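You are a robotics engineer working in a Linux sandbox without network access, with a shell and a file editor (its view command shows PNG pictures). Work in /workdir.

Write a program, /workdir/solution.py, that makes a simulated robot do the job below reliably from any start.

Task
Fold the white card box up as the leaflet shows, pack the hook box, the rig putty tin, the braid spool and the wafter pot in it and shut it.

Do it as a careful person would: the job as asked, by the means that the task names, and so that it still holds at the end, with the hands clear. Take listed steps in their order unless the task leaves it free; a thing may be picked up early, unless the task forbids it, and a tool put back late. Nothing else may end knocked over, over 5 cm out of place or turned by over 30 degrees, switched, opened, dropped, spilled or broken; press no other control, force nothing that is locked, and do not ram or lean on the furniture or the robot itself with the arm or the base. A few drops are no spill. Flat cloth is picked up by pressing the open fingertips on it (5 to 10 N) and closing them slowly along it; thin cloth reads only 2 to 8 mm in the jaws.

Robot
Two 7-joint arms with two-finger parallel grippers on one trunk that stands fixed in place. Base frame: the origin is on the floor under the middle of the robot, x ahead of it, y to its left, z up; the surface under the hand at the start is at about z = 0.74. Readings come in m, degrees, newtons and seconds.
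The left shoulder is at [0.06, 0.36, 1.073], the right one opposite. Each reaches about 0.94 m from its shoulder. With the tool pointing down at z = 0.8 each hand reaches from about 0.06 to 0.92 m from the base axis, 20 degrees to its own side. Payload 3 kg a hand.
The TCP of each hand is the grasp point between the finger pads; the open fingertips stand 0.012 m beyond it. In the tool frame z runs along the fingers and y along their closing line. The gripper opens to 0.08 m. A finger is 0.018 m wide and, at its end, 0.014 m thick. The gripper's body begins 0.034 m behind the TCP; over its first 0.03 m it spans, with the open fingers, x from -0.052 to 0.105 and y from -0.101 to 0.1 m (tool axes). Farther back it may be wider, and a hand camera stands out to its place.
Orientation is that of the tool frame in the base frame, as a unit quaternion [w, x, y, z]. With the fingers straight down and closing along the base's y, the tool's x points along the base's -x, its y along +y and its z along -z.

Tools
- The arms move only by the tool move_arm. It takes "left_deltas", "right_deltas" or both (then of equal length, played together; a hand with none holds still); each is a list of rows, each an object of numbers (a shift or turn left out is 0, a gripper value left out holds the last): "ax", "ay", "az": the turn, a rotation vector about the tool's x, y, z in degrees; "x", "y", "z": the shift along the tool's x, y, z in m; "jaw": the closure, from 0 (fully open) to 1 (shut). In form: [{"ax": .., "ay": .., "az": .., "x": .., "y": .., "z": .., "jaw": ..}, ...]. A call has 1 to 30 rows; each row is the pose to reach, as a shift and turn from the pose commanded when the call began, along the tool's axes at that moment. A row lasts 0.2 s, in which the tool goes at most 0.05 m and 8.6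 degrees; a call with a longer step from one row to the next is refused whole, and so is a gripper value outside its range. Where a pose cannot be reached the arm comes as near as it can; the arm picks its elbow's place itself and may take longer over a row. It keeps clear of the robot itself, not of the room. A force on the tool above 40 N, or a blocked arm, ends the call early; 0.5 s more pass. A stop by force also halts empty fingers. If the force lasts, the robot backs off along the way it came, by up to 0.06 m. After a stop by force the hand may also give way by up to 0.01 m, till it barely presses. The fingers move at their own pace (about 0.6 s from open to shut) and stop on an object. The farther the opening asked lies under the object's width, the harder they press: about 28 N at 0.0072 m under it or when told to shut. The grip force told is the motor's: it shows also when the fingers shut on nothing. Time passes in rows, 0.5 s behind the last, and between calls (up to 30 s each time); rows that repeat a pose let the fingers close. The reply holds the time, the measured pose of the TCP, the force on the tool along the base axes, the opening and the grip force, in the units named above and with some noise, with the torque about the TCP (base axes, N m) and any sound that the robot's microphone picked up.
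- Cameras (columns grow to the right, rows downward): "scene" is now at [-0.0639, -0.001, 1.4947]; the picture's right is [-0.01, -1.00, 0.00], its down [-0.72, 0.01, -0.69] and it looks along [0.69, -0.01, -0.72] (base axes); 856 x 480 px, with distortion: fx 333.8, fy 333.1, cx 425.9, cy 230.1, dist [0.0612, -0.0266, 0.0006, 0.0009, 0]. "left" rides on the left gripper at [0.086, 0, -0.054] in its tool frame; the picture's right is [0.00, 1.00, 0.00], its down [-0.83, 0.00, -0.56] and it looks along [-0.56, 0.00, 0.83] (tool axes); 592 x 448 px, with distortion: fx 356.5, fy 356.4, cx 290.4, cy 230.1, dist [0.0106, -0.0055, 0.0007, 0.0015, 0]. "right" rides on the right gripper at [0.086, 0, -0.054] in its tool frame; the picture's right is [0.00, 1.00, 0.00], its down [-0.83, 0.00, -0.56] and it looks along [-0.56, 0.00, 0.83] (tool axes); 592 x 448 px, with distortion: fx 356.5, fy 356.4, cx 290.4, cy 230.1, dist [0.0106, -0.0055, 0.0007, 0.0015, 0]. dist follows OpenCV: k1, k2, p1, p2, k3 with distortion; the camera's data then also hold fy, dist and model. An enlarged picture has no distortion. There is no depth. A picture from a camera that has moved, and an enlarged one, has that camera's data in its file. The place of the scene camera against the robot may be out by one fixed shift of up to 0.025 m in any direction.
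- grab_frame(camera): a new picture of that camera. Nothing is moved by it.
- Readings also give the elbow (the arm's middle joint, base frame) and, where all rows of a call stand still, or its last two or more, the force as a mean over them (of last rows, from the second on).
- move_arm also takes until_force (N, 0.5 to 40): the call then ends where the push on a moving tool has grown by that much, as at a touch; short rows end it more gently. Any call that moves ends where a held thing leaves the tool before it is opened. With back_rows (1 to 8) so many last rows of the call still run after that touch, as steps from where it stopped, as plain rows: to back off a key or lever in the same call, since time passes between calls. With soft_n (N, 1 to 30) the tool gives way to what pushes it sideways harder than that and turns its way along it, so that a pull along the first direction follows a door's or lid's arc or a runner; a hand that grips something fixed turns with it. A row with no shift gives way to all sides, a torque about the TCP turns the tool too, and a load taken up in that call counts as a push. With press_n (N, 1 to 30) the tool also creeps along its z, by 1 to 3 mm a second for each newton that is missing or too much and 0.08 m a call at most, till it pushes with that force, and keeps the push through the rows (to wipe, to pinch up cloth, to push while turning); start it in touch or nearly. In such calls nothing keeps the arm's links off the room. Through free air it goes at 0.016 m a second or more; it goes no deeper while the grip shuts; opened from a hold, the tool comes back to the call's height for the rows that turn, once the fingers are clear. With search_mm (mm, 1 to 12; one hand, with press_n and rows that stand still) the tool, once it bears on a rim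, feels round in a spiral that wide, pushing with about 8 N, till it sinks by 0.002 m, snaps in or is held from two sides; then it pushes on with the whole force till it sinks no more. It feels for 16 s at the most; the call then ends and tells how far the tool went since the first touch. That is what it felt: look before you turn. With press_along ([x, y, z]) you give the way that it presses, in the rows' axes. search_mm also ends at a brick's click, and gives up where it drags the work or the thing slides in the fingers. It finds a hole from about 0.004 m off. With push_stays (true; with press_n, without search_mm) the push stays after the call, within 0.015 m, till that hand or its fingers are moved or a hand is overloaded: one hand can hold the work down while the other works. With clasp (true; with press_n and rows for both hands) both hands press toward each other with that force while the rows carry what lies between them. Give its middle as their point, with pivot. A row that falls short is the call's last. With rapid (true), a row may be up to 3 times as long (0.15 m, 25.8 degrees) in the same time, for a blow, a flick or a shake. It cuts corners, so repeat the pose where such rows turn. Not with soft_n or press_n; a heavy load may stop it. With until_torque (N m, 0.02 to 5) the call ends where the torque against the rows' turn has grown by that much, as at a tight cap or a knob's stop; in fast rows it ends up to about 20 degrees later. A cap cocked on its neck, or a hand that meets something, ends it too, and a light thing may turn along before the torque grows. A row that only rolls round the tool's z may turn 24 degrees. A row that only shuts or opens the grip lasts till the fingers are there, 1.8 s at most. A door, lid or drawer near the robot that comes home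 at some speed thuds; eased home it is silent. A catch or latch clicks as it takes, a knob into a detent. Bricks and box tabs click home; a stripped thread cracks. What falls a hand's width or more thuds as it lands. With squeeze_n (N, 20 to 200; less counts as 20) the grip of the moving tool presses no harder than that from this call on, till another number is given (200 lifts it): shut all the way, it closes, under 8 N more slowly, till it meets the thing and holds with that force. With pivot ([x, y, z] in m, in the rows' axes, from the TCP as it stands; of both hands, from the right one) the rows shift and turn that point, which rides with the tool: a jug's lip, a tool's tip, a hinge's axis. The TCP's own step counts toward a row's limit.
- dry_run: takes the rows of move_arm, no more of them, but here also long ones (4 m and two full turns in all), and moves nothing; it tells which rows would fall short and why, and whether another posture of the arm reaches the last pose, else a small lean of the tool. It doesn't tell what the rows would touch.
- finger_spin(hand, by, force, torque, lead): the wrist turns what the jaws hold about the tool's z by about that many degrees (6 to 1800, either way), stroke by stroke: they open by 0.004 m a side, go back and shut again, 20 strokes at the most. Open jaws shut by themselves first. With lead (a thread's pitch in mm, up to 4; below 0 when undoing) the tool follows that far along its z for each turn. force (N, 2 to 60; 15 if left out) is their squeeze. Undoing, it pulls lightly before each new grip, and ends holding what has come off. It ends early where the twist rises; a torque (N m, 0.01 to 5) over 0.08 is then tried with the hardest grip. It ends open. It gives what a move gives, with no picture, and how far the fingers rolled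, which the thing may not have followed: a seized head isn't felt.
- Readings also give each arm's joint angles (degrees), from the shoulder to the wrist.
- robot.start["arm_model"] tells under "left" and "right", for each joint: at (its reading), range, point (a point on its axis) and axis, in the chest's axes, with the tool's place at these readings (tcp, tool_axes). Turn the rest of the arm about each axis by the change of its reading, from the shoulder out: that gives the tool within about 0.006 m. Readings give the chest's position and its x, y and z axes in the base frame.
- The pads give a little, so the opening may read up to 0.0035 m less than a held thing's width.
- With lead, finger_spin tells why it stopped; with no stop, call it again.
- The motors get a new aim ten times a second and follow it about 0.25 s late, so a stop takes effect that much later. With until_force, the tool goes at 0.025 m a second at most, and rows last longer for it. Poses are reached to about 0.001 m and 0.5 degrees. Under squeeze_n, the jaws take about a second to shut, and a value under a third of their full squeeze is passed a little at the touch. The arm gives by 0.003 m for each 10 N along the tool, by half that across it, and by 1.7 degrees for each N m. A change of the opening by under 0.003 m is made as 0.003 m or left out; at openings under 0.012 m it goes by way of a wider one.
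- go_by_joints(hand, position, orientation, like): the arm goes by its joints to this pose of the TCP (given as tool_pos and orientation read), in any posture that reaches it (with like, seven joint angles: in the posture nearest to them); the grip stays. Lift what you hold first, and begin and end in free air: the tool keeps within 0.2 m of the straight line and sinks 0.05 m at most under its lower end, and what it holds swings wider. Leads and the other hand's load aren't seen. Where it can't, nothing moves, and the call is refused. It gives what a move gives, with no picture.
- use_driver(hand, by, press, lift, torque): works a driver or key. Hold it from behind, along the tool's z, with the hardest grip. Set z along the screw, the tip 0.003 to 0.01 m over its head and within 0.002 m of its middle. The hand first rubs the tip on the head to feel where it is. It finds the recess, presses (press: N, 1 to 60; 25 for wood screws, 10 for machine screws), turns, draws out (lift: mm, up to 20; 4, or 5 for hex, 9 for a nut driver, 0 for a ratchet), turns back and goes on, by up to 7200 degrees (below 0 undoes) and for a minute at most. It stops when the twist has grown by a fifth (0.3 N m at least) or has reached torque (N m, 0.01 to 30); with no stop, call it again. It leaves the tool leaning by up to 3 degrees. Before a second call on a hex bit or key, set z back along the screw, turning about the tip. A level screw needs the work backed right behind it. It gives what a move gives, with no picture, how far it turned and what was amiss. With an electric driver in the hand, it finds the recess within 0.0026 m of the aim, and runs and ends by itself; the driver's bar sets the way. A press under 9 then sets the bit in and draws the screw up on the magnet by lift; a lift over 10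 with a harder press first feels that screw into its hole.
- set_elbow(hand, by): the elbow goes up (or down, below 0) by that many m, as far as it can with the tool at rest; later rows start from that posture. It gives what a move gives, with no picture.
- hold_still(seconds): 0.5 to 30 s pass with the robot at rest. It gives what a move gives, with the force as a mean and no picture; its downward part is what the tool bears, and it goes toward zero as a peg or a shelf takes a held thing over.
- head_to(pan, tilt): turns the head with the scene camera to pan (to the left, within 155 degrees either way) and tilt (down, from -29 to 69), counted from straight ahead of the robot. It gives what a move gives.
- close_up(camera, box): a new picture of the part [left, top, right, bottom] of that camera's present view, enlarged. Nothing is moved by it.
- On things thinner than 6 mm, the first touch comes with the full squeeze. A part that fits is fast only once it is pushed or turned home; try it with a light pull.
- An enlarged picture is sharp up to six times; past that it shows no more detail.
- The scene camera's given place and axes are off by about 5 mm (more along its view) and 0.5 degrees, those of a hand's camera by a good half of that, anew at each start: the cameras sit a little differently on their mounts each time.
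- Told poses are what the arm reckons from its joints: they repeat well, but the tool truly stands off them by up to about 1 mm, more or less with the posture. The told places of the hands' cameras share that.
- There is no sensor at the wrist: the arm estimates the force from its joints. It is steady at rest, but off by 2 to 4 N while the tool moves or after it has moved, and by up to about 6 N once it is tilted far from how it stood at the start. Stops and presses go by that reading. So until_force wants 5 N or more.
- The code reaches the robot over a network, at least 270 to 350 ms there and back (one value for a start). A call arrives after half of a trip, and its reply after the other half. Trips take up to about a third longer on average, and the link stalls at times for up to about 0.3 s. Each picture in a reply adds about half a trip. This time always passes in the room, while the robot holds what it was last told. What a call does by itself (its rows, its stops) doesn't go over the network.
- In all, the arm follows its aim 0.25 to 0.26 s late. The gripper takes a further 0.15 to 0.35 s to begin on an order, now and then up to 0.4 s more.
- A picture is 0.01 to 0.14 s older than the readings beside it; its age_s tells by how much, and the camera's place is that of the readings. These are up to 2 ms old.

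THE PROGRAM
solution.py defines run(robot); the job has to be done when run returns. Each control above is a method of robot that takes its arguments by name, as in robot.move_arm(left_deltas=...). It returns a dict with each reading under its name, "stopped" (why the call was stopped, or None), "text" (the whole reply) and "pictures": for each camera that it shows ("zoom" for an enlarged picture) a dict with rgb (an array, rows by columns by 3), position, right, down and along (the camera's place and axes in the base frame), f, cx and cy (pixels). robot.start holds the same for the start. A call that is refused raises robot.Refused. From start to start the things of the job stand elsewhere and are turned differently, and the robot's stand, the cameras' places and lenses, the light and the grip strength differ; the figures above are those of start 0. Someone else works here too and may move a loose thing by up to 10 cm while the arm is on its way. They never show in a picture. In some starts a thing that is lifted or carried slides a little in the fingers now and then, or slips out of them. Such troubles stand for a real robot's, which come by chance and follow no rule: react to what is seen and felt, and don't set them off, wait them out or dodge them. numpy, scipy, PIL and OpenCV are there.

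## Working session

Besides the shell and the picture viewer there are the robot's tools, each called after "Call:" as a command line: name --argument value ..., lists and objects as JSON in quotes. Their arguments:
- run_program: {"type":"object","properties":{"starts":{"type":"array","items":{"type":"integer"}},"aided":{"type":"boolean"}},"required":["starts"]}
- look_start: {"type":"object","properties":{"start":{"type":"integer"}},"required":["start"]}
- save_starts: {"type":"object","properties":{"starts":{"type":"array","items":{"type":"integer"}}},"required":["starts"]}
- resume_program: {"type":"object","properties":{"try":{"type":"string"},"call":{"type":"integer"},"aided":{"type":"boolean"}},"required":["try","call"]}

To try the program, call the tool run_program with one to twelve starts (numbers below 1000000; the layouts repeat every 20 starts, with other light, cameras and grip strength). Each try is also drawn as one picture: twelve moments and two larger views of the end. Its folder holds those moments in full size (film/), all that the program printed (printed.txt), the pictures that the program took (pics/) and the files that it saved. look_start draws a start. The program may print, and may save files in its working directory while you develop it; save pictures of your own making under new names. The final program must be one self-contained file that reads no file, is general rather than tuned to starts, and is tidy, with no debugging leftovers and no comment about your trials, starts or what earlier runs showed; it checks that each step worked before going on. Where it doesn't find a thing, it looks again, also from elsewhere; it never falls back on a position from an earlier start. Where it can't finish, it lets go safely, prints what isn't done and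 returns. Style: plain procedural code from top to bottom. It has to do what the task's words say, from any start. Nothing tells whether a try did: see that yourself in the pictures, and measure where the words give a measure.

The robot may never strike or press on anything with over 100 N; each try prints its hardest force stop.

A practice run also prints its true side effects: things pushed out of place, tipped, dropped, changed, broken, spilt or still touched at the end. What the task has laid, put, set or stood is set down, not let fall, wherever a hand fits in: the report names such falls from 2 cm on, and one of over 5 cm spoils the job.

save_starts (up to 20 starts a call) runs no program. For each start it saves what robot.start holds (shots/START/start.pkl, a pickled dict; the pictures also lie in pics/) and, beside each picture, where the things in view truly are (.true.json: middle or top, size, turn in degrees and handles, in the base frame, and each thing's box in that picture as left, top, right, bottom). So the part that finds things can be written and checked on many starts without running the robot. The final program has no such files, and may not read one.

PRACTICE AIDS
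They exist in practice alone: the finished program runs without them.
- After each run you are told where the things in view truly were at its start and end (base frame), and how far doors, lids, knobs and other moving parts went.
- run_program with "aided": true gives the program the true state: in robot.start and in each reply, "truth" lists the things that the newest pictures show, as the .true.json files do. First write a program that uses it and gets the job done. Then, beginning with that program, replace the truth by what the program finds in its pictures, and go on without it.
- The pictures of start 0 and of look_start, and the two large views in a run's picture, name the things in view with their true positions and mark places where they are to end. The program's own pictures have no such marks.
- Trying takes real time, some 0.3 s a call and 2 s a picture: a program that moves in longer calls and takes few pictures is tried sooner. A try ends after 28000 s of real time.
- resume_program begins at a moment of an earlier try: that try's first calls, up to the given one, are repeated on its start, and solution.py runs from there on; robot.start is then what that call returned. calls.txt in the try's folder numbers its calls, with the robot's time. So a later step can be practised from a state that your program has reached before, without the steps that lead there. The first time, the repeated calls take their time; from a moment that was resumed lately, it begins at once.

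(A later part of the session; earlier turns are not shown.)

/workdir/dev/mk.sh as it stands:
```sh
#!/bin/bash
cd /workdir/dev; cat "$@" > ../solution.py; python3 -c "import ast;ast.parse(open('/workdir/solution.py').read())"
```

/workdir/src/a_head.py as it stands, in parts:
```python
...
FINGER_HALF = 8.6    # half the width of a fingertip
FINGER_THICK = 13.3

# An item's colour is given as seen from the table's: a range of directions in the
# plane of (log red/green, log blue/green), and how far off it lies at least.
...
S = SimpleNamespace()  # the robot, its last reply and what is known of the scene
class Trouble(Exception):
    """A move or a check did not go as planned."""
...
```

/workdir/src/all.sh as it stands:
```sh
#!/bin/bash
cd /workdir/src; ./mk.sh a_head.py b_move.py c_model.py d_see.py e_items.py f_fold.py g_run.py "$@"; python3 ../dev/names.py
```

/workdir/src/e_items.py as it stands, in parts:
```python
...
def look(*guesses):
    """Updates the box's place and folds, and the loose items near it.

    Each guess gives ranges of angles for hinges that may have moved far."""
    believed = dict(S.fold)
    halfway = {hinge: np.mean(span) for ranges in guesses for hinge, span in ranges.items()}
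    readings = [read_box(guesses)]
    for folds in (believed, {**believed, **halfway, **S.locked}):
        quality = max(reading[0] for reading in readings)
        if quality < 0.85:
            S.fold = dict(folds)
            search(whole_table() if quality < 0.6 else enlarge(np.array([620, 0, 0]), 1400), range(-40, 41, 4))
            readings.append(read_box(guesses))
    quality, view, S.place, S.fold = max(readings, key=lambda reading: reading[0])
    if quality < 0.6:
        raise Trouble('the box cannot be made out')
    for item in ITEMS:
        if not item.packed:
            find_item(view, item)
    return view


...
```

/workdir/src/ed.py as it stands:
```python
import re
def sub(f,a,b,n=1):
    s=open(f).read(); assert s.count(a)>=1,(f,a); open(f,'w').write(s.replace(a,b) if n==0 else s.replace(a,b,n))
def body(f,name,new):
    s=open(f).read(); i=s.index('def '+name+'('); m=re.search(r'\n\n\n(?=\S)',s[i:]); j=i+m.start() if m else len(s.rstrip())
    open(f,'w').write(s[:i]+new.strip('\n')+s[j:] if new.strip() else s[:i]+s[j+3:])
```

```bash
cd /workdir/src; cat g_run.py x_debug.py
```

```text
# ---------------------------------------------------------------- the job

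def carry_out(what, place, action, wanted, *guesses):
    """Does one step with the box at this place, till its hinges are seen at no less than the wanted angles."""
    for _ in range(5):
        try:
            clear_way()
            bring(place)
            action()
        except Trouble as trouble:
            back_off(trouble)
        park()
        look(*guesses)
        if all(S.fold[hinge] >= angle for hinge, angle in wanted.items()):
            return
    raise Trouble(f'could not {what}')


def fold_box():
    middle, aside = first_place(), work_place(140)
    for s in (1, -1):
        carry_out('raise a side', middle, lambda: raise_side(s), {('side', s): 79},
                  {('side', s): (0, 112), ('front ear', s): (-36, 6), ('back ear', s): (-36, 6)})
    for part in ('front ear', 'back ear'):
        carry_out(f'turn the {part}s in', middle, lambda: turn_ears(part), {(part, 1): 76, (part, -1): 76},
                  {(part, 1): (-40, 125)}, {(part, -1): (-40, 125)})
    carry_out('raise the front wall', middle, raise_front, {'front': 30}, {'front': (0, 80)})
    carry_out('lock the front wall', middle, roll_over, {'inner': 90}, {'front': (20, 90)})
    for s in (1, -1):
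        carry_out('raise a wing', aside, lambda: raise_wing(s), {('wing', s): 88}, {('wing', s): (0, 112)})
    carry_out('raise the flap', aside, raise_flap, {'flap': 54}, {'flap': (0, 110)})
    carry_out('raise the back wall', work_place(0, 120), raise_back, {'back': 22}, {'back': (0, 90), 'lid': (-8, 16)})


def pack_items():
    for item in ITEMS:
        fallen_in = 0
        for _ in range(7):
            try:
                bring(work_place(0, 120))
                put_in(item)
            except Trouble as trouble:
                back_off(trouble)
            park()
            look()
            fallen_in += item.place[2] > 0
            if fallen_in > 2 and not item.packed:
                leave_in(item)
            if item.packed:
                break
        else:
            raise Trouble(f'could not pack the {item.name}')


def shut_box():
    carry_out('shut the lid', work_place(0, 120), shut_lid, {'back': 85, 'lid': 86},
              {'back': (17, 89), 'lid': (-4, 92)}, {'flap': (36, 100)})


def run(robot):
    S.robot, S.reply, S.clicks, S.overhead = robot, robot.start, 0, 148
    S.aim = {hand: measured(hand) for hand in SIDE}
    S.mount = {camera: np.zeros(6) for camera in ('scene', *SIDE)}
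    S.fold, S.locked, S.peak, S.wood = dict.fromkeys(PANELS, 0), {}, {}, {}
    for item in ITEMS:
        item.place, item.yaw, item.packed = np.zeros(3), 0, False
    stages = [('finding the things', survey), ('folding the box', fold_box),
              ('packing the items', pack_items), ('shutting the lid', shut_box)]
    try:
        park()
        while stages:
            stages[0][1]()
            stages.pop(0)
        print('The box is folded, packed and shut.')
    except (Trouble, robot.Refused) as trouble:
        with suppress(Trouble, robot.Refused):
            back_off(trouble)
            park()
        print(f'Not done: {", ".join(name for name, _ in stages)}.')




# ======== development only
import pickle,time as _t
np.set_printoptions(precision=1,suppress=True,linewidth=200)
LOG=open('log.txt','w'); TR={}; NOW={}; CALLS=[0]; POS={}; JOINTS=False; RESUME=None
def log(*a): print('[%d]'%CALLS[0],*a,file=LOG,flush=True)
def short(n): return n[:4] if isinstance(n,str) else ''.join(w[0] for w in n[0].split())+'+-'[n[1]<0]
def truth_name(n):
    if isinstance(n,str): return dict(front='front wall',top='wall top',inner='inner wall',back='back wall',lid='lid',flap='lid flap').get(n)
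    return ('right ' if n[1]*-S.lid_side>0 else 'left ')+n[0].replace('wing','lid wing')
LAST={}
def angles(every=False):
    o=[]
    for n in PANELS:
        if truth_name(n) in NOW:
            a=NOW[truth_name(n)]['now']
            if abs(a-LAST.get(n,0))>1.4 or every and abs(a)>.9: o.append('%s=%.0f'%(short(n),a)); LAST[n]=a
    return ' '.join(o)
def boxerr():
    if 'white card box' not in NOW: return ''
    b=NOW['white card box']; d=in_box(np.array(b['centre'])*1000)[:2]; a=(b['yaw']+90-S.place[2]+180)%360-180
    return 'box[%.0f %.0f %.0f]'%(*d,a) if abs(d).max()>2.5 or abs(a)>1.2 else ''
STATES={}
def note():
    STATES[CALLS[0]]=pickle.dumps(({k:v for k,v in vars(S).items() if k not in('robot','reply','scene')},[vars(i) for i in ITEMS]))
def dump(): pickle.dump(STATES,open('states.pkl','wb'))
def tipf(h):
    p,R,_=measured(h); return '%s %s F%s o%.0f'%('FL'[h==getattr(S,'back','')],in_box(p+R[:,2]*12).round(0),(box_axes(S.place[2]).T@force(h)).round(0),opening(h))
class Spy:
    def __init__(s,r): s.r=r; s.start=r.start; s.Refused=r.Refused
    def __getattr__(s,n):
        def f(**k):
            r=getattr(s.r,n)(**k)
            if n!='dry_run': CALLS[0]+=1
            if 'truth' in r: NOW.clear(); NOW.update({t['name'].replace('white card box ',''):t for t in r['truth']}); TR.update(NOW)
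            if 'truth' in r:
                for nm in ['white card box']+[i.name for i in ITEMS]:
                    if nm in NOW:
                        p=np.array(NOW[nm]['centre'])*1000
                        if nm in POS and np.linalg.norm(p-POS[nm])>6 and not {'glide','set_down','put_in','put_aside'}&set(caller()): log('MOVED',nm,(p-POS[nm]).round(0),'in',n,caller()[:3])
                        POS[nm]=p
            if n=='go_by_joints' and JOINTS: log('joints',k['hand'],np.array(S.reply[k['hand']+'_joint angles']))
            for l in r['text'].split('\n'):
                if l.startswith(('heard','stopped')) or 'short' in l: log('TEXT',l[:110])
            return r
        return f
import sys as _sys
def caller():
    f=_sys._getframe(2); o=[]
    while f and f.f_code.co_name!='run': 
        if f.f_code.co_name not in('go','move','<lambda>','fold_box','carry_out','w','_move'): o.append(f.f_code.co_name)
        f=f.f_back
    return o
_move0=move
def move(ways,step=30,**k):
    try: _move0(ways,step,**k)
    finally:
        c=caller(); note()
        if hasattr(S,'back') and not {'park','travel','whole_table'}&set(c): log(' ','<'.join(c[:2]),*[tipf(h) for h in(S.front,S.back) if h in ways or S.aim[h][0][2]<80],boxerr(),angles())
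_look0=look
def look(*g):
    v=_look0(*g); e=''
    if 'white card box' in NOW:
        b=NOW['white card box']; e=np.r_[S.place[:2]-np.array(b['centre'][:2])*1000,(S.place[2]-b['yaw']-90+180)%360-180]
    log('LOOK t=%.0f'%S.reply['time'],S.place,'err',e,'sup %.2f'%support(v,PANELS,1.4).mean(),' '.join('%s=%.0f'%(short(n),a)+('(%.0f!)'%NOW[truth_name(n)]['now'] if truth_name(n) in NOW and abs(NOW[truth_name(n)]['now']-a)>(7 if n in('top','inner') else 3.5) else '') for n,a in S.fold.items() if n not in S.locked and (a or truth_name(n) in NOW and abs(NOW[truth_name(n)]['now'])>3)))
    note(); dump()
    return v
_conf0=confirm
def confirm(v,*a):
    s=support(v,PANELS,7); log('confirm',v.camera,len(s),'%.2f'%s.mean(),caller()[0]); _conf0(v,*a)
_loc0=locate
def locate(view,item,floors):
    r=_loc0(view,item,floors); floor=r[0][2] if r else floors[0]; c=[x for x in caller() if x!='find_item']; t=NOW.get(item.name)
    if c[0]!='look': log('item',c[0],view.camera,item.name,r and (r[0],r[1]),'err',(r[0][:2]-np.array(t['centre'][:2])*1000 if r else t['centre'],'dz %.0f'%(t['centre'][2]*1000-740-item.height/2-floor),'' if item.label or not r else 'yaw %.0f'%((r[1]-t['yaw'])%180-90)) if t else '')
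    return r
_back0=back_off
def back_off(t): log('TROUBLE',str(t)[:80]); _back0(t)
_run0=run
def run(robot):
    t=_t.process_time()
    try:
        if RESUME:
            import base64; CALLS[0]=RESUME[0]; st,items=pickle.loads(base64.b64decode(RESUME[1])); vars(S).update(st)
            for i,d in zip(ITEMS,items): vars(i).update(d)
            S.robot=Spy(robot); S.reply=robot.start; S.scene=grab('scene'); main()
        else: _run0(Spy(robot))
    finally: dump(); log('END cpu %.0f'%(_t.process_time()-t))


_fs0=follow_slide
def follow_slide():
    p=S.place; _fs0(); r=np.linalg.norm(p[:2]-S.place[:2]); b=NOW.get('white card box'); log('slide %.1f'%r,'err',b and np.r_[S.place[:2]-np.array(b['centre'][:2])*1000,(S.place[2]-b['yaw']-90+180)%360-180],'lid %.0f flap %.0f'%(S.fold['lid'],S.fold['flap']),angles(True)); return r
```

```bash
cd /workdir/src; cat f_fold.py
```

```text
# ---------------------------------------------------------------- moving the box

def glide(grips, goal, step):
    """Moves hands that are fixed to the box, given as {hand: (point, axes)}, till it is at the goal."""
    ways = {hand: [] for hand in grips}
    distance = np.linalg.norm((goal - S.place) * [1, 1, 4])
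    for S.place in [*np.linspace(S.place, goal, int(distance / step) + 3)[1:], goal, goal]:
        for hand, (point, axes) in grips.items():
            ways[hand].append(at(point, axes))
    move(ways)


def drag(goal):
    """Slides the box with fingertips pressed on both its flat ends."""
    grips = {S.front: (np.array([0, -150, -0.5]), pointing(-V, 10)),
             S.back: (np.array([0, 240, -0.5]), pointing(V, 10))}
    travel({hand: at(point + 95 * Z, axes, 30) for hand, (point, axes) in grips.items()})
    confirm(grab(S.front))
    for height, step in ((12, 20), (0, 2)):
        move({hand: [at(point + height * Z, axes)] for hand, (point, axes) in grips.items()}, step)
    glide(grips, goal, 5)
    move({hand: [shifted(hand, 20 * Z)] for hand in grips})


def tow(goal):
    """Slides the box by its far side wall."""
    point, axes = np.array([-97, -20, 32]), pointing(-V, 12)
    travel({S.front: at(point + 75 * Z, axes, 44)})
    confirm(grab(S.front))
    go(S.front, [at(point + 35 * Z, axes)], 15)
    go(S.front, [at(point, axes)], 8)
    set_gap(S.front, 0)
    glide({S.front: (point, axes)}, goal, 15)
    set_gap(S.front, 40)
    go(S.front, [shifted(S.front, 45 * Z)])


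def lid_angle():
    return S.fold['back'] + S.fold['lid']


def bring(goal):
    for _ in range(7):
        if (abs(goal - S.place) < (10, 18, 3.5)).all() or lid_angle() > 60:
            return
        (tow if S.fold['front'] > 20 else drag)(goal)
        park()
        look()
    raise Trouble('the box does not slide to its place')


# ---------------------------------------------------------------- bending a flat panel up

def low_corner(axes, outward=None, gap=14):
    """The fingertips' lowest edge; with a panel's outward direction, where they touch that panel."""
    x = -FINGER_HALF * np.sign(np.round(axes[2, 0], 2))
    y = 0 if outward is None else -(FINGER_THICK + gap / 2) * np.sign(axes[:, 1] @ outward)
    return np.array([x, y, FINGER_END])


def hold_down(hand, spot, camera, depth=8, lean=0, gap=80):
    """Pins a flat part of the box to the table with both fingertips."""
    axes, point = pointing(camera, lean), np.append(spot, 3)
    touch = low_corner(axes)
    travel({hand: at(point + 95 * Z, axes, gap, touch)})
    confirm(grab(hand))
    go(hand, [at(point + 10 * Z, axes, None, touch)], 15)
    # the arm yields outward under load, so the aim goes toward the shoulder as well as down
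    inward = box_axes(S.place[2]).T @ unit(to_shoulder(hand, on_table(point)))
    go(hand, [at(p, axes, None, touch) for p in (point, point + depth * (0.4 * inward - Z))], 3)


def crack(hand, hinge, outward, length, axes):
    """Raises a flat panel enough to get a finger under it, by pushing on its cut edge and lifting."""
    touch, hinge, grip = low_corner(axes, outward), np.append(hinge, 0), 7

    def pose(reach, height, gap=None):
        return at(hinge + outward * reach + Z * height, axes, gap, touch)

    travel({hand: pose(length + 7, 6, 14)}, 90)
    for first, last, low in ((0, 30, -0.5), (6, 54, 1.5)):
        c0, s0 = cos_sin(first)
        if first == 0:
            way = [pose(length + 5, z) for z in (3, 1.8, 0.9, 0.2, low)]
            way += [pose(length - push, low) for push in np.arange(-3.7, grip, 1.3)]
        else:
            way = [pose(length * c0 - push, low) for push in (-8, -4, 0, grip / 2)]
        for angle in steps(first, last, 6):
            c, s = cos_sin(angle)
            way.append(pose(length * c - grip + 0.05 * angle, length * (s - s0) + low))
        go(hand, way + [pose(length * c, length * (s - s0) - 5), pose(length + 8, 4)], 12)


def crease(hand, hinge, outward, length, axes, peak, spread=14):
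    """Bends a raised panel over to the peak angle and holds it there, so that it stays about half as far.

    The jaws open to the spread on the way, which keeps the hand's body away from the other hand."""
    def pose(angle, under=True):
        gap = np.interp(angle, (40, 90), (14, spread)) if under else spread
        c, s = cos_sin(angle)
        reach = length - 8 - 5 * min(angle / 45, 1)
        point = np.append(hinge, 1.5) + outward * (reach * c + 1.5 * s) + Z * (reach * s - 1.5 * c * (angle > 90))
        return at(point, axes, gap, low_corner(axes, outward, gap))

    outside = at(np.append(hinge, 5) + outward * (length + 12), axes, 14, low_corner(axes, outward))
    if S.aim[hand][0][2] > 100:
        travel({hand: outside}, 90)
    go(hand, [outside])
    go(hand, [pose(angle) for angle in steps(0, peak, 5)], 6)
    wait(6)
    go(hand, [pose(angle, False) for angle in steps(peak, 0.4 * peak, 5)], 6)


def stronger(hinge, peak, wanted, limit):
    """The angle to bend a crease to: the usual one at first, then as its rest angle asks for."""
    if hinge in S.peak and S.fold[hinge] > 0.4 * S.peak[hinge]:
        peak = S.peak[hinge] * wanted / S.fold[hinge]
    S.peak[hinge] = min(peak, limit)
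    return S.peak[hinge]


# ---------------------------------------------------------------- the leaflet's steps

def raise_side(s):
    side, axes = ('side', s), pointing(-V, 15)
    hold_down(S.back, (-35 * s, 70), -U * s, depth=9, lean=0 if s > 0 else -8)
    if S.fold[side] < 20:
        crack(S.front, (96.5 * s, -10), U * s, 53, axes)
    crease(S.front, (92.5 * s, -75), U * s, 53, axes, stronger(side, 160, 88, 172))
    S.fold[side] = 87


def turn_ears(part):
    """Pinches both ears of one end in turn and swings them in."""
    end, hand, other = (-1, S.front, S.back) if part == 'front ear' else (1, S.back, S.front)
    hold_down(other, (0, 200 if end < 0 else -150), -V * end)
    for s in (1, -1):
        ear = (part, s)
        if S.fold[ear] > 76:
            continue

        def pose(angle, gap=None, out=0):
            c, sine = cos_sin(angle)
            along = V * end * c - U * s * sine
            return at(np.array([(97.5 + out) * s, 88.2 * end, 30]) + 44 * along, pointing(along), gap)

        first, peak = max(S.fold[ear], 0), stronger(ear, 146, 86, 160)
        travel({hand: pose(first, 40, 4)}, 80)
        go(hand, [pose(first, 0, 2)] + [pose(first, 0)] * 4)
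        go(hand, [pose(angle) for angle in steps(first, peak, 7.5)])
        wait(5)
        go(hand, [pose(angle) for angle in steps(peak, 0.6 * peak, 7.5)])
        set_gap(hand, 30)
        go(hand, [shifted(hand, 45 * Z)])
        S.fold[ear] = 85


def raise_front():
    """Lifts the front wall, still in line with its inner wall, by the tabs' edge and creases it."""
    axes, length = pointing(U), 112

    def pose(v, z, gap=None):
        return at((0, v - 91.5, z), axes, gap, low_corner(axes, -V))

    hold_down(S.back, (0, 35), V, lean=15)
    travel({S.front: pose(-length - 7, 6, 14)})
    if S.fold['front'] < 12:
        go(S.front, [pose(-length - 5, -0.5)], 1.3)
        for push in (2, 3.5, 5, 6.5, 8, 9.5):
            go(S.front, [pose(push - length, -0.5)], 1.3)
            if force(S.front) @ box_axes(S.place[2])[:, 1] < -10.5:
                break
        go(S.front, [pose(push + 3 * s - length * c, length * s - 0.5) for c, s in map(cos_sin, range(3, 46, 3))], 7)
        wait(3)
        go(S.front, [pose(-90, 55), pose(-120, 20)], 8)
    arc = [pose(-108 * c, 95 * s) for c, s in map(cos_sin, steps(12, 88, 11))]
    go(S.front, arc, 6)
    wait(5)
    go(S.front, arc[:2:-1] + [pose(-110, 70)], 12)
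    S.fold.update({'front': 45, 'top': 3})


def roll_over():
    """Rolls the inner wall over the front ears and ends with the jaws astride both walls."""
    axes = pointing(U)

    def pose(v, z, gap=None):
        return at((0, v - 91.5, z), axes, gap, low_corner(axes, -V, 52))

    hold_down(S.back, (0, 200), V)
    travel({S.front: pose(-118, 40, 52)}, 130)
    first = np.clip(S.fold['front'] - 15, 20, 45)
    go(S.front, [pose(-101 * c - 1.5 * s, 1.5 + 101 * s - 1.5 * c) for c, s in map(cos_sin, steps(first, 90, 5))], 8)
    go(S.front, [pose(np.interp(angle, (25, 65), (1.8, -3)) + 48 * s - 1.5 * c, 54.5 + 48 * c + 1.5 * s)
                 for angle in range(5, 91, 5) for c, s in [cos_sin(angle)]], 3)
    go(S.front, [pose(17.2 + 27.8 * c + 1.5 * s + angle / 30, 54.5 - 27.8 * s + 1.5 * c)
                 for angle in range(5, 71, 5) for c, s in [cos_sin(angle)]], 1.2)
    go(S.front, [at((0, v, z), axes, gap) for v, z, gap in np.linspace((-93.5, 28, 48), (-79.5, 17, 29), 6)], 2)
    go(S.back, [shifted(S.back, 30 * Z)])
    click_tabs()


def click_tabs():
    """Squeezes the two front walls together and presses the tabs into their slots with the palm."""
    def astride(z, gap):
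        with suppress(Trouble):  # the wall gives way between the fingers, which can end a move early
            go(S.front, [at((0, -86, z), pointing(U), gap)] * 4, 3)

    S.clicks = 0
    for snug, low in ((8.5, 2), (8, 0.5), (9, -1), (7.5, -1), (8.5, -3), (7, -3), (9.5, -4)):
        for _ in range(6):
            astride(17, 0)
            closed = opening(S.front)
            astride(17, max(closed + 5, 16))
            if closed < 10:
                break
        # the jaws only just close on the walls, so that these can slide down between them
        for z, gap in ((17, snug), (low, snug), (low + 1, 16), (17, 16)):
            astride(z, gap)
        if S.clicks:
            S.locked = {'front': 89.5, 'top': 85, 'inner': 94.5}
            S.locked.update({(part, s): 89.5 for part in ('side', 'front ear') for s in (1, -1)})
            S.fold.update(S.locked)
            break
    set_gap(S.front, 30)
    go(S.front, [shifted(S.front, 60 * Z)])


def raise_wing(s):
    wing, axes = ('wing', s), pointing(V, 18)
    hold_down(S.front, (-5 * s, 185), -V, depth=11, lean=20, gap=66)
    if S.fold[wing] < 20:
        crack(S.back, (91.9 * s, 255), U * s, 46, axes)
    crease(S.back, (89 * s, 260), U * s, 46, axes, stronger(wing, 162, 94, 174), spread=70)
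    S.fold[wing] = 94


def raise_flap():
    """The flap is left well short of square: its spring against the front wall keeps the lid shut."""
    axes = pointing(-U, 15)
    hold_down(S.front, (0, 195), -V, depth=11, lean=20)
    if S.fold['flap'] < 20:
        crack(S.back, (-38, 317.5), V, 45, axes)
    crease(S.back, (-38, 315), V, 45, axes, stronger('flap', 108, 62, 135))
    S.fold['flap'] = 62


def press_front_wall(lean):
    """Pins the box by the top of its front wall, with the hand leaning away from the lid."""
    axes, point = pointing(-V, lean), np.array([0, -90, 56])
    touch = low_corner(axes)
    travel({S.front: at(point + 60 * Z, axes, 40, touch)})
    confirm(grab(S.front))
    go(S.front, [at(point + 12 * Z, axes, None, touch)], 12)
    go(S.front, [at(point + height * Z, axes, None, touch) for height in (2, -4)], 3)


def raise_back():
    """Pinches the flap and swings the lid and the back wall up as one."""
    flap = S.fold['flap'] + 4
    level = pointing(U, 90 - flap, toward=V)

    def pose(angle, gap=None, off=21, short=0):
        turn = turned(U, angle)
        point = np.array([0, 91.5, 1.5]) + turn @ (V * (226 - short) - level[:, 2] * (off - FINGER_END))
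        return at(point, turn @ level, gap)

    first = S.fold['back']
    press_front_wall(30)
    travel({S.back: pose(first, 40, 72)}, S.overhead)
    go(S.back, [pose(first, off=33)], 8)
    set_gap(S.back, 0)
    S.overhead = 260
    go(S.back, [pose(angle, off=33, short=min(angle / 10, 1)) for angle in steps(first, 85, 3)])
    wait(4)
    go(S.back, [pose(angle, off=33) for angle in steps(85, 34, 5)])
    set_gap(S.back, 40)
    go(S.back, [pose(34, off=82)])
    go(S.front, [shifted(S.front, 40 * Z)])
    S.fold['back'] = 31


def lid_point(angle, reach=152, off=0):
    """A point on the outside of the lid, so far from its hinge and off its face.

    The angle is that of the lid to the table: the back wall comes up first, then the lid turns on it."""
    (c, s), (back_c, back_s) = cos_sin(angle), cos_sin(min(angle, 90))
    return np.array([0, 91.5 + 53.1 * back_c + reach * c + (1.5 + off) * s,
                     1.5 + 53.1 * back_s + reach * s - (1.5 + off) * c])


def on_lid(angle, point, lean):
    """The pose of the open hand with one fingertip at a point of the lid and the other toward its hinge."""
    axes, (c, s) = pointing(U, lean, toward=V), cos_sin(angle)
    touch = min(((0, -y * np.sign(axes[1, 1]), FINGER_END) for y in (40, 40 + FINGER_THICK)),
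                key=lambda corner: (0, s, -c) @ axes @ corner)
    return at(point, axes, 80, touch)


def pushing(angle, reach=None):
    """Near the lid's free end, where it takes little force."""
    point = lid_point(angle, reach or np.interp(angle, (45, 100, 140), (158, 150, 140)))
    return on_lid(angle, point, np.interp(angle, (15, 35, 125, 170), (35, 45, 45, 0)))


def bracing(angle, off=0):
    """Near the lid's hinge, with the other finger behind the back wall."""
    point = lid_point(angle, 66, off)
    return on_lid(angle, point, np.degrees(np.arccos((93.5 - point[1]) / 80)))


def follow_slide():
    """With the lid held half shut, finds the box again: the lid's spring may have slid it."""
    def score(slide):
        S.place = start - slide * box_axes(start[2])[:, 1]
        S.fold.update({'back': 90, 'lid': 69.5 - 0.17 * slide})
        return support(view, PANELS, 2.1).mean()

    view, start = enlarge(on_table((0, 80, 50)), 780), S.place
    score(max(range(-8, 46, 2), key=score))
    fit([view], ['lid', 'flap'])


def shut_lid():
    """Swings the lid over with one hand while the other pushes the flap in behind the front wall."""
    def before_flap(v, z):
        return at((0, v, z), pointing(-V, 20), 50, (-FINGER_HALF, 0, FINGER_END))

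    away = box_axes(S.place[2]) @ (0, -30, 12)
    if lid_angle() < 160:
        lid_axes, lid_origin = frames()['lid']
        first = max(a for a in range(14, 139)
                    if a == 14 or (lid_origin - on_table(lid_point(a))) @ lid_axes[:, 2] > 35)
        if lid_angle() < 125:
            press_front_wall(40)
        else:
            travel({S.front: before_flap(-175, 74)}, S.overhead)
        travel({S.back: pushing(first, 215)}, S.overhead)
        go(S.back, [pushing(first)], 10)
        go(S.back, [pushing(angle) for angle in steps(first, 139, 3)])
        go(S.front, [shifted(S.front, away), before_flap(-175, 74)])
        go(S.back, [pushing(angle) for angle in steps(139, 160, 3)])
        follow_slide()
        go(S.back, [pushing(160, 66 + FINGER_THICK)], 8)
        go(S.back, [bracing(160)], 3)
        go(S.front, [before_flap(-125, 73)], 10)
        go(S.front, [before_flap(v, z) for v, z in ((-110, 73), (-100, 72), (-90, 68), (-83, 67), (-77, 67))], 3,
           until_force=20)
        go(S.back, [bracing(angle) for angle in steps(160, 170, 1)])
        go(S.front, [shifted(S.front, away)], 5)
    else:
        travel({S.back: pushing(150, 66)}, S.overhead)
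        go(S.back, [bracing(160), bracing(170)], 5)
    go(S.back, [bracing(angle) for angle in steps(170, 180, 1)] + [bracing(180, -off) for off in (1, 2, 3, 3, 3)])
    wait(3)
    go(S.back, [bracing(180, off) for off in (0, 4, 8, 12, 20, 40, 60)])
    S.fold.update({'back': 89, 'lid': 92, 'flap': 87})
```

```bash
cd /workdir/src; cat c_model.py d_see.py; cat mk.sh; cat ../dev/lg.sh; ls ../; ls ../runs 2>/dev/null | tail -3
```

```text
# ---------------------------------------------------------------- the box's shape
# Paired panels are named (part, 1) on the robot's side and (part, -1) on the far side.

def both_halves(half):
    return half + [(-u, v) for u, v in reversed(half)]


def blank():
    """Each panel's parent, hinge point, outward direction and outline in the flat blank."""
    panels = {
        'base': (None, (0, 0), V, both_halves([(96.5, -91.5), (96.5, 91.5)])),
        'front': ('base', (0, -91.5), -V, both_halves([(97.7, -91.5), (97.7, -144.5)])),
        'top': ('front', (0, -144.5), -V, both_halves([(97.7, -144.5), (97.7, -151.4)])),
        'inner': ('top', (0, -151.4), -V, both_halves([(93.5, -151.4), (91, -203.5)])),
        'back': ('base', (0, 91.5), V, both_halves([(97.2, 91.5), (97.2, 144.6)])),
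        'lid': ('back', (0, 144.6), V, both_halves([(92.8, 144.6), (92.8, 317.5)])),
        'flap': ('lid', (0, 317.5), V, both_halves([(88, 317.5), (76.5, 362.5)])),
    }
    for s in (1, -1):
        ear = [(99.5, 88.2), (147.8, 88.2), (147.8, 128), (137.8, 148.3), (99.5, 148.3)]
        pairs = {
            'side': ('base', (96.5 * s, 0), U * s, [(96.5, -88.2), (149.5, -88.2), (149.5, 88.2), (96.5, 88.2)]),
            'front ear': (('side', s), (0, -88.2), -V, [(u, -v) for u, v in ear]),
            'back ear': (('side', s), (0, 88.2), V, ear),
            'wing': ('lid', (91.9 * s, 0), U * s, [(91.9, 150), (103, 152), (111, 158), (120, 168), (129, 182),
                                                   (138, 200), (138, 294), (91.9, 311)]),
            'tab': ('inner', (0, -203.5), -V, [(35, -203.5), (68, -203.5), (66, -206.5), (37, -206.5)]),
            'slot': ('base', (0, 0), V, [(34, -87.8), (71.2, -87.8), (71.2, -82.7), (34, -82.7)]),
        }
        for part, (parent, hinge, outward, outline) in pairs.items():
            panels[part, s] = (parent, hinge, outward, [(u * s, v) for u, v in outline])
    return panels


def solid(name, panels):
    """A panel as bounding planes (normal, offset, white or not) and as points along its rims."""
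    outline = np.array([(u, v, 0) for u, v in panels[name][3]])
    slot = name[0] == 'slot'
    low, high = (3, 3.05) if slot else (0, 3)
    creases = [(np.append(hinge, 0), outward) for other, (parent, hinge, outward, _) in panels.items()
               if name in (other, parent) and other[0] != 'tab']
    planes, rims = [(*Z, high, not slot), (*-Z, -low, not slot)], []
    for a, b in zip(outline, np.roll(outline, -1, axis=0)):
        along, length = unit(b - a), np.linalg.norm(b - a)
        normal = np.cross(along, Z) * np.sign(np.cross(along, Z) @ (a - outline.mean(axis=0)))
        creased = any(abs((a - p) @ n) + abs((b - p) @ n) < 2 for p, n in creases)
        planes.append((*normal, normal @ a, creased))
        for distance in np.arange(2 + length % 4 / 2, length - 1, 4):
            rims += [(*(a + along * distance + Z * z), *along) for z in (low, high)]
    return np.array(planes, float), np.array(rims)


PANELS = blank()
SOLIDS = {name: solid(name, PANELS) for name in PANELS}


def with_offspring(name):
    return [name] + [panel for child in PANELS if PANELS[child][0] == name for panel in with_offspring(child)]


def frames():
    """For each panel the turn and shift that take it from the flat blank to where it is now."""
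    result = {None: (box_axes(S.place[2]), np.append(S.place[:2], 0))}
    for name, (parent, hinge, outward, _) in PANELS.items():
        axes, origin = result[parent]
        pivot, turn = np.append(hinge, 1.5), turned(np.cross(outward, Z), S.fold[name])
        result[name] = (axes @ turn, origin + axes @ (pivot - turn @ pivot))
    return result


def rim_points(names):
    """Points and directions along the rims of these panels, in table coordinates."""
    placed = frames()
    points = [SOLIDS[name][1][:, :3] @ placed[name][0].T + placed[name][1] for name in names]
    directions = [SOLIDS[name][1][:, 3:] @ placed[name][0].T for name in names]
    return np.vstack(points), np.vstack(directions)


# ---------------------------------------------------------------- pictures

def as_view(camera, picture):
    """A picture without distortion, with its camera's data and a measure of whiteness."""
    lens = np.array([[picture['f'], 0, picture['cx'] - 0.5],
                     [0, picture.get('fy', picture['f']), picture['cy'] - 0.5], [0, 0, 1]])
    rgb = np.asarray(picture['rgb'], np.float32)
    if 'dist' in picture:
        grid = cv2.initUndistortRectifyMap(lens, np.array(picture['dist']), None, lens, rgb.shape[1::-1], cv2.CV_32F)
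        rgb = cv2.remap(rgb, *grid, cv2.INTER_LINEAR, borderMode=cv2.BORDER_REPLICATE)
    log = np.log(cv2.GaussianBlur(rgb, (0, 0), 0.7) + 10)
    return SimpleNamespace(
        camera=camera, lens=lens, position=np.array(picture['position']) * 1000 - TABLE,
        axes=np.array([picture['right'], picture['down'], picture['along']]),
        white=log[..., 2] - 0.5 * log[..., 0], hue=log[..., [0, 2]] - log[..., [1]], light=log[..., 1])


def grab(camera):
    return as_view(camera, S.robot.grab_frame(camera=camera)['pictures'][camera])


def enlarge(middle, width):
    """An enlarged picture from the scene camera, so wide around a point."""
    x, y = project(S.scene, middle)
    half = width / 2 * S.scene.lens[0, 0] / ((middle - S.scene.position) @ S.scene.axes[2])
    rows, columns = S.scene.white.shape
    box = np.clip([x - half, y - half * 0.56, x + half, y + half * 0.56], 0, [columns, rows] * 2)
    return as_view('scene', S.robot.close_up(camera='scene', box=[int(n) for n in box])['pictures']['zoom'])


def viewpoint(view):
    """The camera's place and axes, corrected by how it really sits on its mount."""
    mount = S.mount[view.camera]
    return (view.position + view.axes.T @ mount[:3],
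            Rotation.from_rotvec(mount[3:], degrees=True).as_matrix() @ view.axes)


def project(view, points):
    position, axes = viewpoint(view)
    image = (points - position) @ (view.lens @ axes).T
    return image[..., :2] / np.maximum(image[..., 2:], 1)


def sample(image, pixels):
    pixels = pixels.astype(np.float32)
    return cv2.remap(image, pixels[..., 0], pixels[..., 1], cv2.INTER_LINEAR, borderMode=cv2.BORDER_REPLICATE)


def grid(xs, ys, z=0):
    return np.stack(np.broadcast_arrays(xs[:, None], ys[None, :], z), axis=-1).astype(float)


def in_view(view, pixels, margin=0):
    return ((pixels > margin) & (pixels < np.array(view.white.shape[::-1]) - 1 - margin)).all(axis=-1)


# ---------------------------------------------------------------- seeing the box

def shows_white(view, pixels):
    """Whether the box, as it is thought to be, shows a white face at these pixels."""
    position, axes = viewpoint(view)
    rays = np.c_[pixels.reshape(-1, 2), np.ones(pixels.size // 2)] @ np.linalg.inv(view.lens @ axes).T
    depth, white, placed = np.full(len(rays), np.inf), np.zeros(len(rays)), frames()
    for name, (planes, _) in SOLIDS.items():
        turn, origin = placed[name]
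        normals = planes[:, :3] @ turn.T
        slope = normals @ rays.T + 1e-12
        reach = (planes[:, 3] - normals @ (position - origin))[:, None] / slope
        entries = np.where(slope < 0, reach, -np.inf)
        entry = entries.max(axis=0)
        hit = (entry > 0) & (entry < np.minimum(depth, np.where(slope > 0, reach, np.inf).min(axis=0)))
        depth[hit], white[hit] = entry[hit], planes[entries[:, hit].argmax(axis=0), 4]
    return white.reshape(pixels.shape[:-1])


def expected_edges(view, names):
    """The rim points that should show as edges: their numbers, pixels and normals toward the white."""
    points, directions = rim_points(names)
    pixels = project(view, points)
    along = project(view, points + directions) - pixels
    across = along[:, ::-1] * [1, -1] / (np.linalg.norm(along, axis=1, keepdims=True) + 1e-9)
    ahead, behind = shows_white(view, np.stack([pixels + 0.4 * across, pixels - 0.4 * across]))
    chosen = np.flatnonzero((ahead != behind) & in_view(view, pixels, 4))
    return chosen, pixels[chosen], (across * (ahead - behind)[:, None])[chosen]


def rise(view, pixels, normals, offsets):
    """How much whiter the picture gets across each edge point, at offsets along its normal."""
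    if not len(pixels):
        return np.zeros((0, len(offsets)))
    places = pixels[:, None] + normals[:, None] * offsets[None, :, None]
    return sample(view.white, places + normals[:, None]) - sample(view.white, places - normals[:, None])


def support(view, names, slack=0.7):
    """For each expected edge point of these panels, from 0 to 1: how well the picture shows it."""
    _, pixels, normals = expected_edges(view, names)
    return np.clip(rise(view, pixels, normals, steps(-slack, slack, 0.7)).max(axis=1) / 0.12 - 0.3, 0, 1)


def match_edges(view, radius):
    """Pairs the expected edge points with the edges of the picture within the radius."""
    chosen, pixels, normals = expected_edges(view, PANELS)
    offsets = steps(-radius, radius, 0.25)
    strength = rise(view, pixels, normals, offsets)
    best = (strength * (1 - 0.3 * (offsets / radius) ** 2)).argmax(axis=1)
    good = (strength.max(axis=1) > 0.07) & (best > 0) & (best < len(offsets) - 1)
    return chosen[good], (pixels + normals * offsets[best][:, None])[good], normals[good]


def fit(views, hinges=(), cameras=(), radii=(6, 3, 2)):
    """Adjusts the box's place, these hinges and these cameras' mounts to the pictures' edges."""
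    def apply(values):
        S.place, angles, mounts = np.split(values, [3, 3 + len(hinges)])
        S.fold.update(zip(hinges, angles))
        S.mount.update(zip(cameras, mounts.reshape(-1, 6)))

    def errors(values):
        apply(values)
        points, _ = rim_points(PANELS)
        gaps = [((project(view, points[chosen]) - pixels) * normals).sum(axis=1)
                for view, (chosen, pixels, normals) in zip(views, matches)]
        return np.concatenate(gaps + [(values - likely) / spread])

    spread = [100] * 3 + [20] * len(hinges)
    for camera in cameras:
        spread += [30 if camera == 'scene' else 5] * 3 + [0.7] * 3
    for radius in radii:
        start = np.concatenate([S.place, [S.fold[h] for h in hinges], *[S.mount[c] for c in cameras]])
        likely = np.append(start[:3 + len(hinges)], np.zeros(6 * len(cameras)))
        matches = [match_edges(view, radius) for view in views]
        apply(least_squares(errors, start, loss='cauchy', f_scale=radius / 4, max_nfev=12, x_scale='jac').x)


def search(view, turns):
    """Moves the box to where, on the whole table, its outline suits the picture best."""
    def outline(image, limit):
        return np.clip(image - cv2.GaussianBlur(image, (0, 0), 4), -limit, limit)

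    cells, around = grid(steps(200, 1010, 3), steps(-750, 750, 3)), steps(-420, 420, 3)
    pixels = project(view, cells)
    seen = cv2.erode(in_view(view, pixels).astype(np.float32), np.ones((17, 17)))
    picture = outline(sample(view.white, pixels), 0.15) * seen
    model = outline(shows_white(view, project(view, grid(around + S.place[0], around + S.place[1]))), 1)
    best = (-np.inf, None)
    for turn in turns:
        spin = cv2.getRotationMatrix2D((len(around) // 2,) * 2, turn, 1)
        score = cv2.filter2D(picture, -1, cv2.warpAffine(model, spin, model.shape), borderType=cv2.BORDER_CONSTANT)
        if score.max() > best[0]:
            best = (score.max(), [*cells.reshape(-1, 3)[score.argmax(), :2], S.place[2] + turn])
    S.place = np.array(best[1])


def scan(view, ranges, step=2):
    """Sets these hinges to the angles in their ranges at which the panels beyond them suit the picture best."""
    def score(angles):
        S.fold.update(zip(ranges, angles))
        return (support(view, names, step / 3) - 0.35).sum()

    names = with_offspring(next(iter(ranges)))
    S.fold.update(zip(ranges, max(product(*(steps(*span, step) for span in ranges.values())), key=score)))


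#!/bin/bash
cd /workdir/src; cat "$@" > ../solution.py; python3 -c "import ast;ast.parse(open('/workdir/solution.py').read())"
#!/bin/bash
# summary of a run's log
for d in /workdir/runs/$1*; do echo "== $d"; grep -E "TROUBLE|TEXT|MOVED|!|END|None" $d/log.txt | grep -v "click, click" | cut -c1-${2:-170}; grep confirm $d/log.txt | awk '$5<0.66{printf "%s %s %s %s; ",$1,$4,$5,$6}END{print ""}'; grep LOOK $d/log.txt | grep -oE "^\[[0-9]+\]|sup [0-9.]+" | paste - - | awk '$3<0.9{printf "%s %s; ",$1,$3}END{print ""}'; done
dev
pics
runs
shots
solution.py
src
start0
090_start114
091_start114
092_start114
```

```bash
cd /workdir/src; python3 - <<'E'
from ed import *
sub('a_head.py',"FINGER_THICK = 13.3\n","FINGER_THICK = 13.3\nPATIENCE = 3000      # seconds after which no further attempt is begun\n")
sub('e_items.py',"""    Each guess gives ranges of angles for hinges that may have moved far.\"\"\"
""","""    Each guess gives ranges of angles for hinges that may have moved far.\"\"\"
    if S.reply['time'] > PATIENCE:
        raise Trouble('too many attempts have failed')
""")
E
./all.sh x_debug.py; grep -n PATIENCE ../solution.py
```

```text
undefined main run
unused ['__doc__']
23:PATIENCE = 3000      # seconds after which no further attempt is begun
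673:    if S.reply['time'] > PATIENCE:
```

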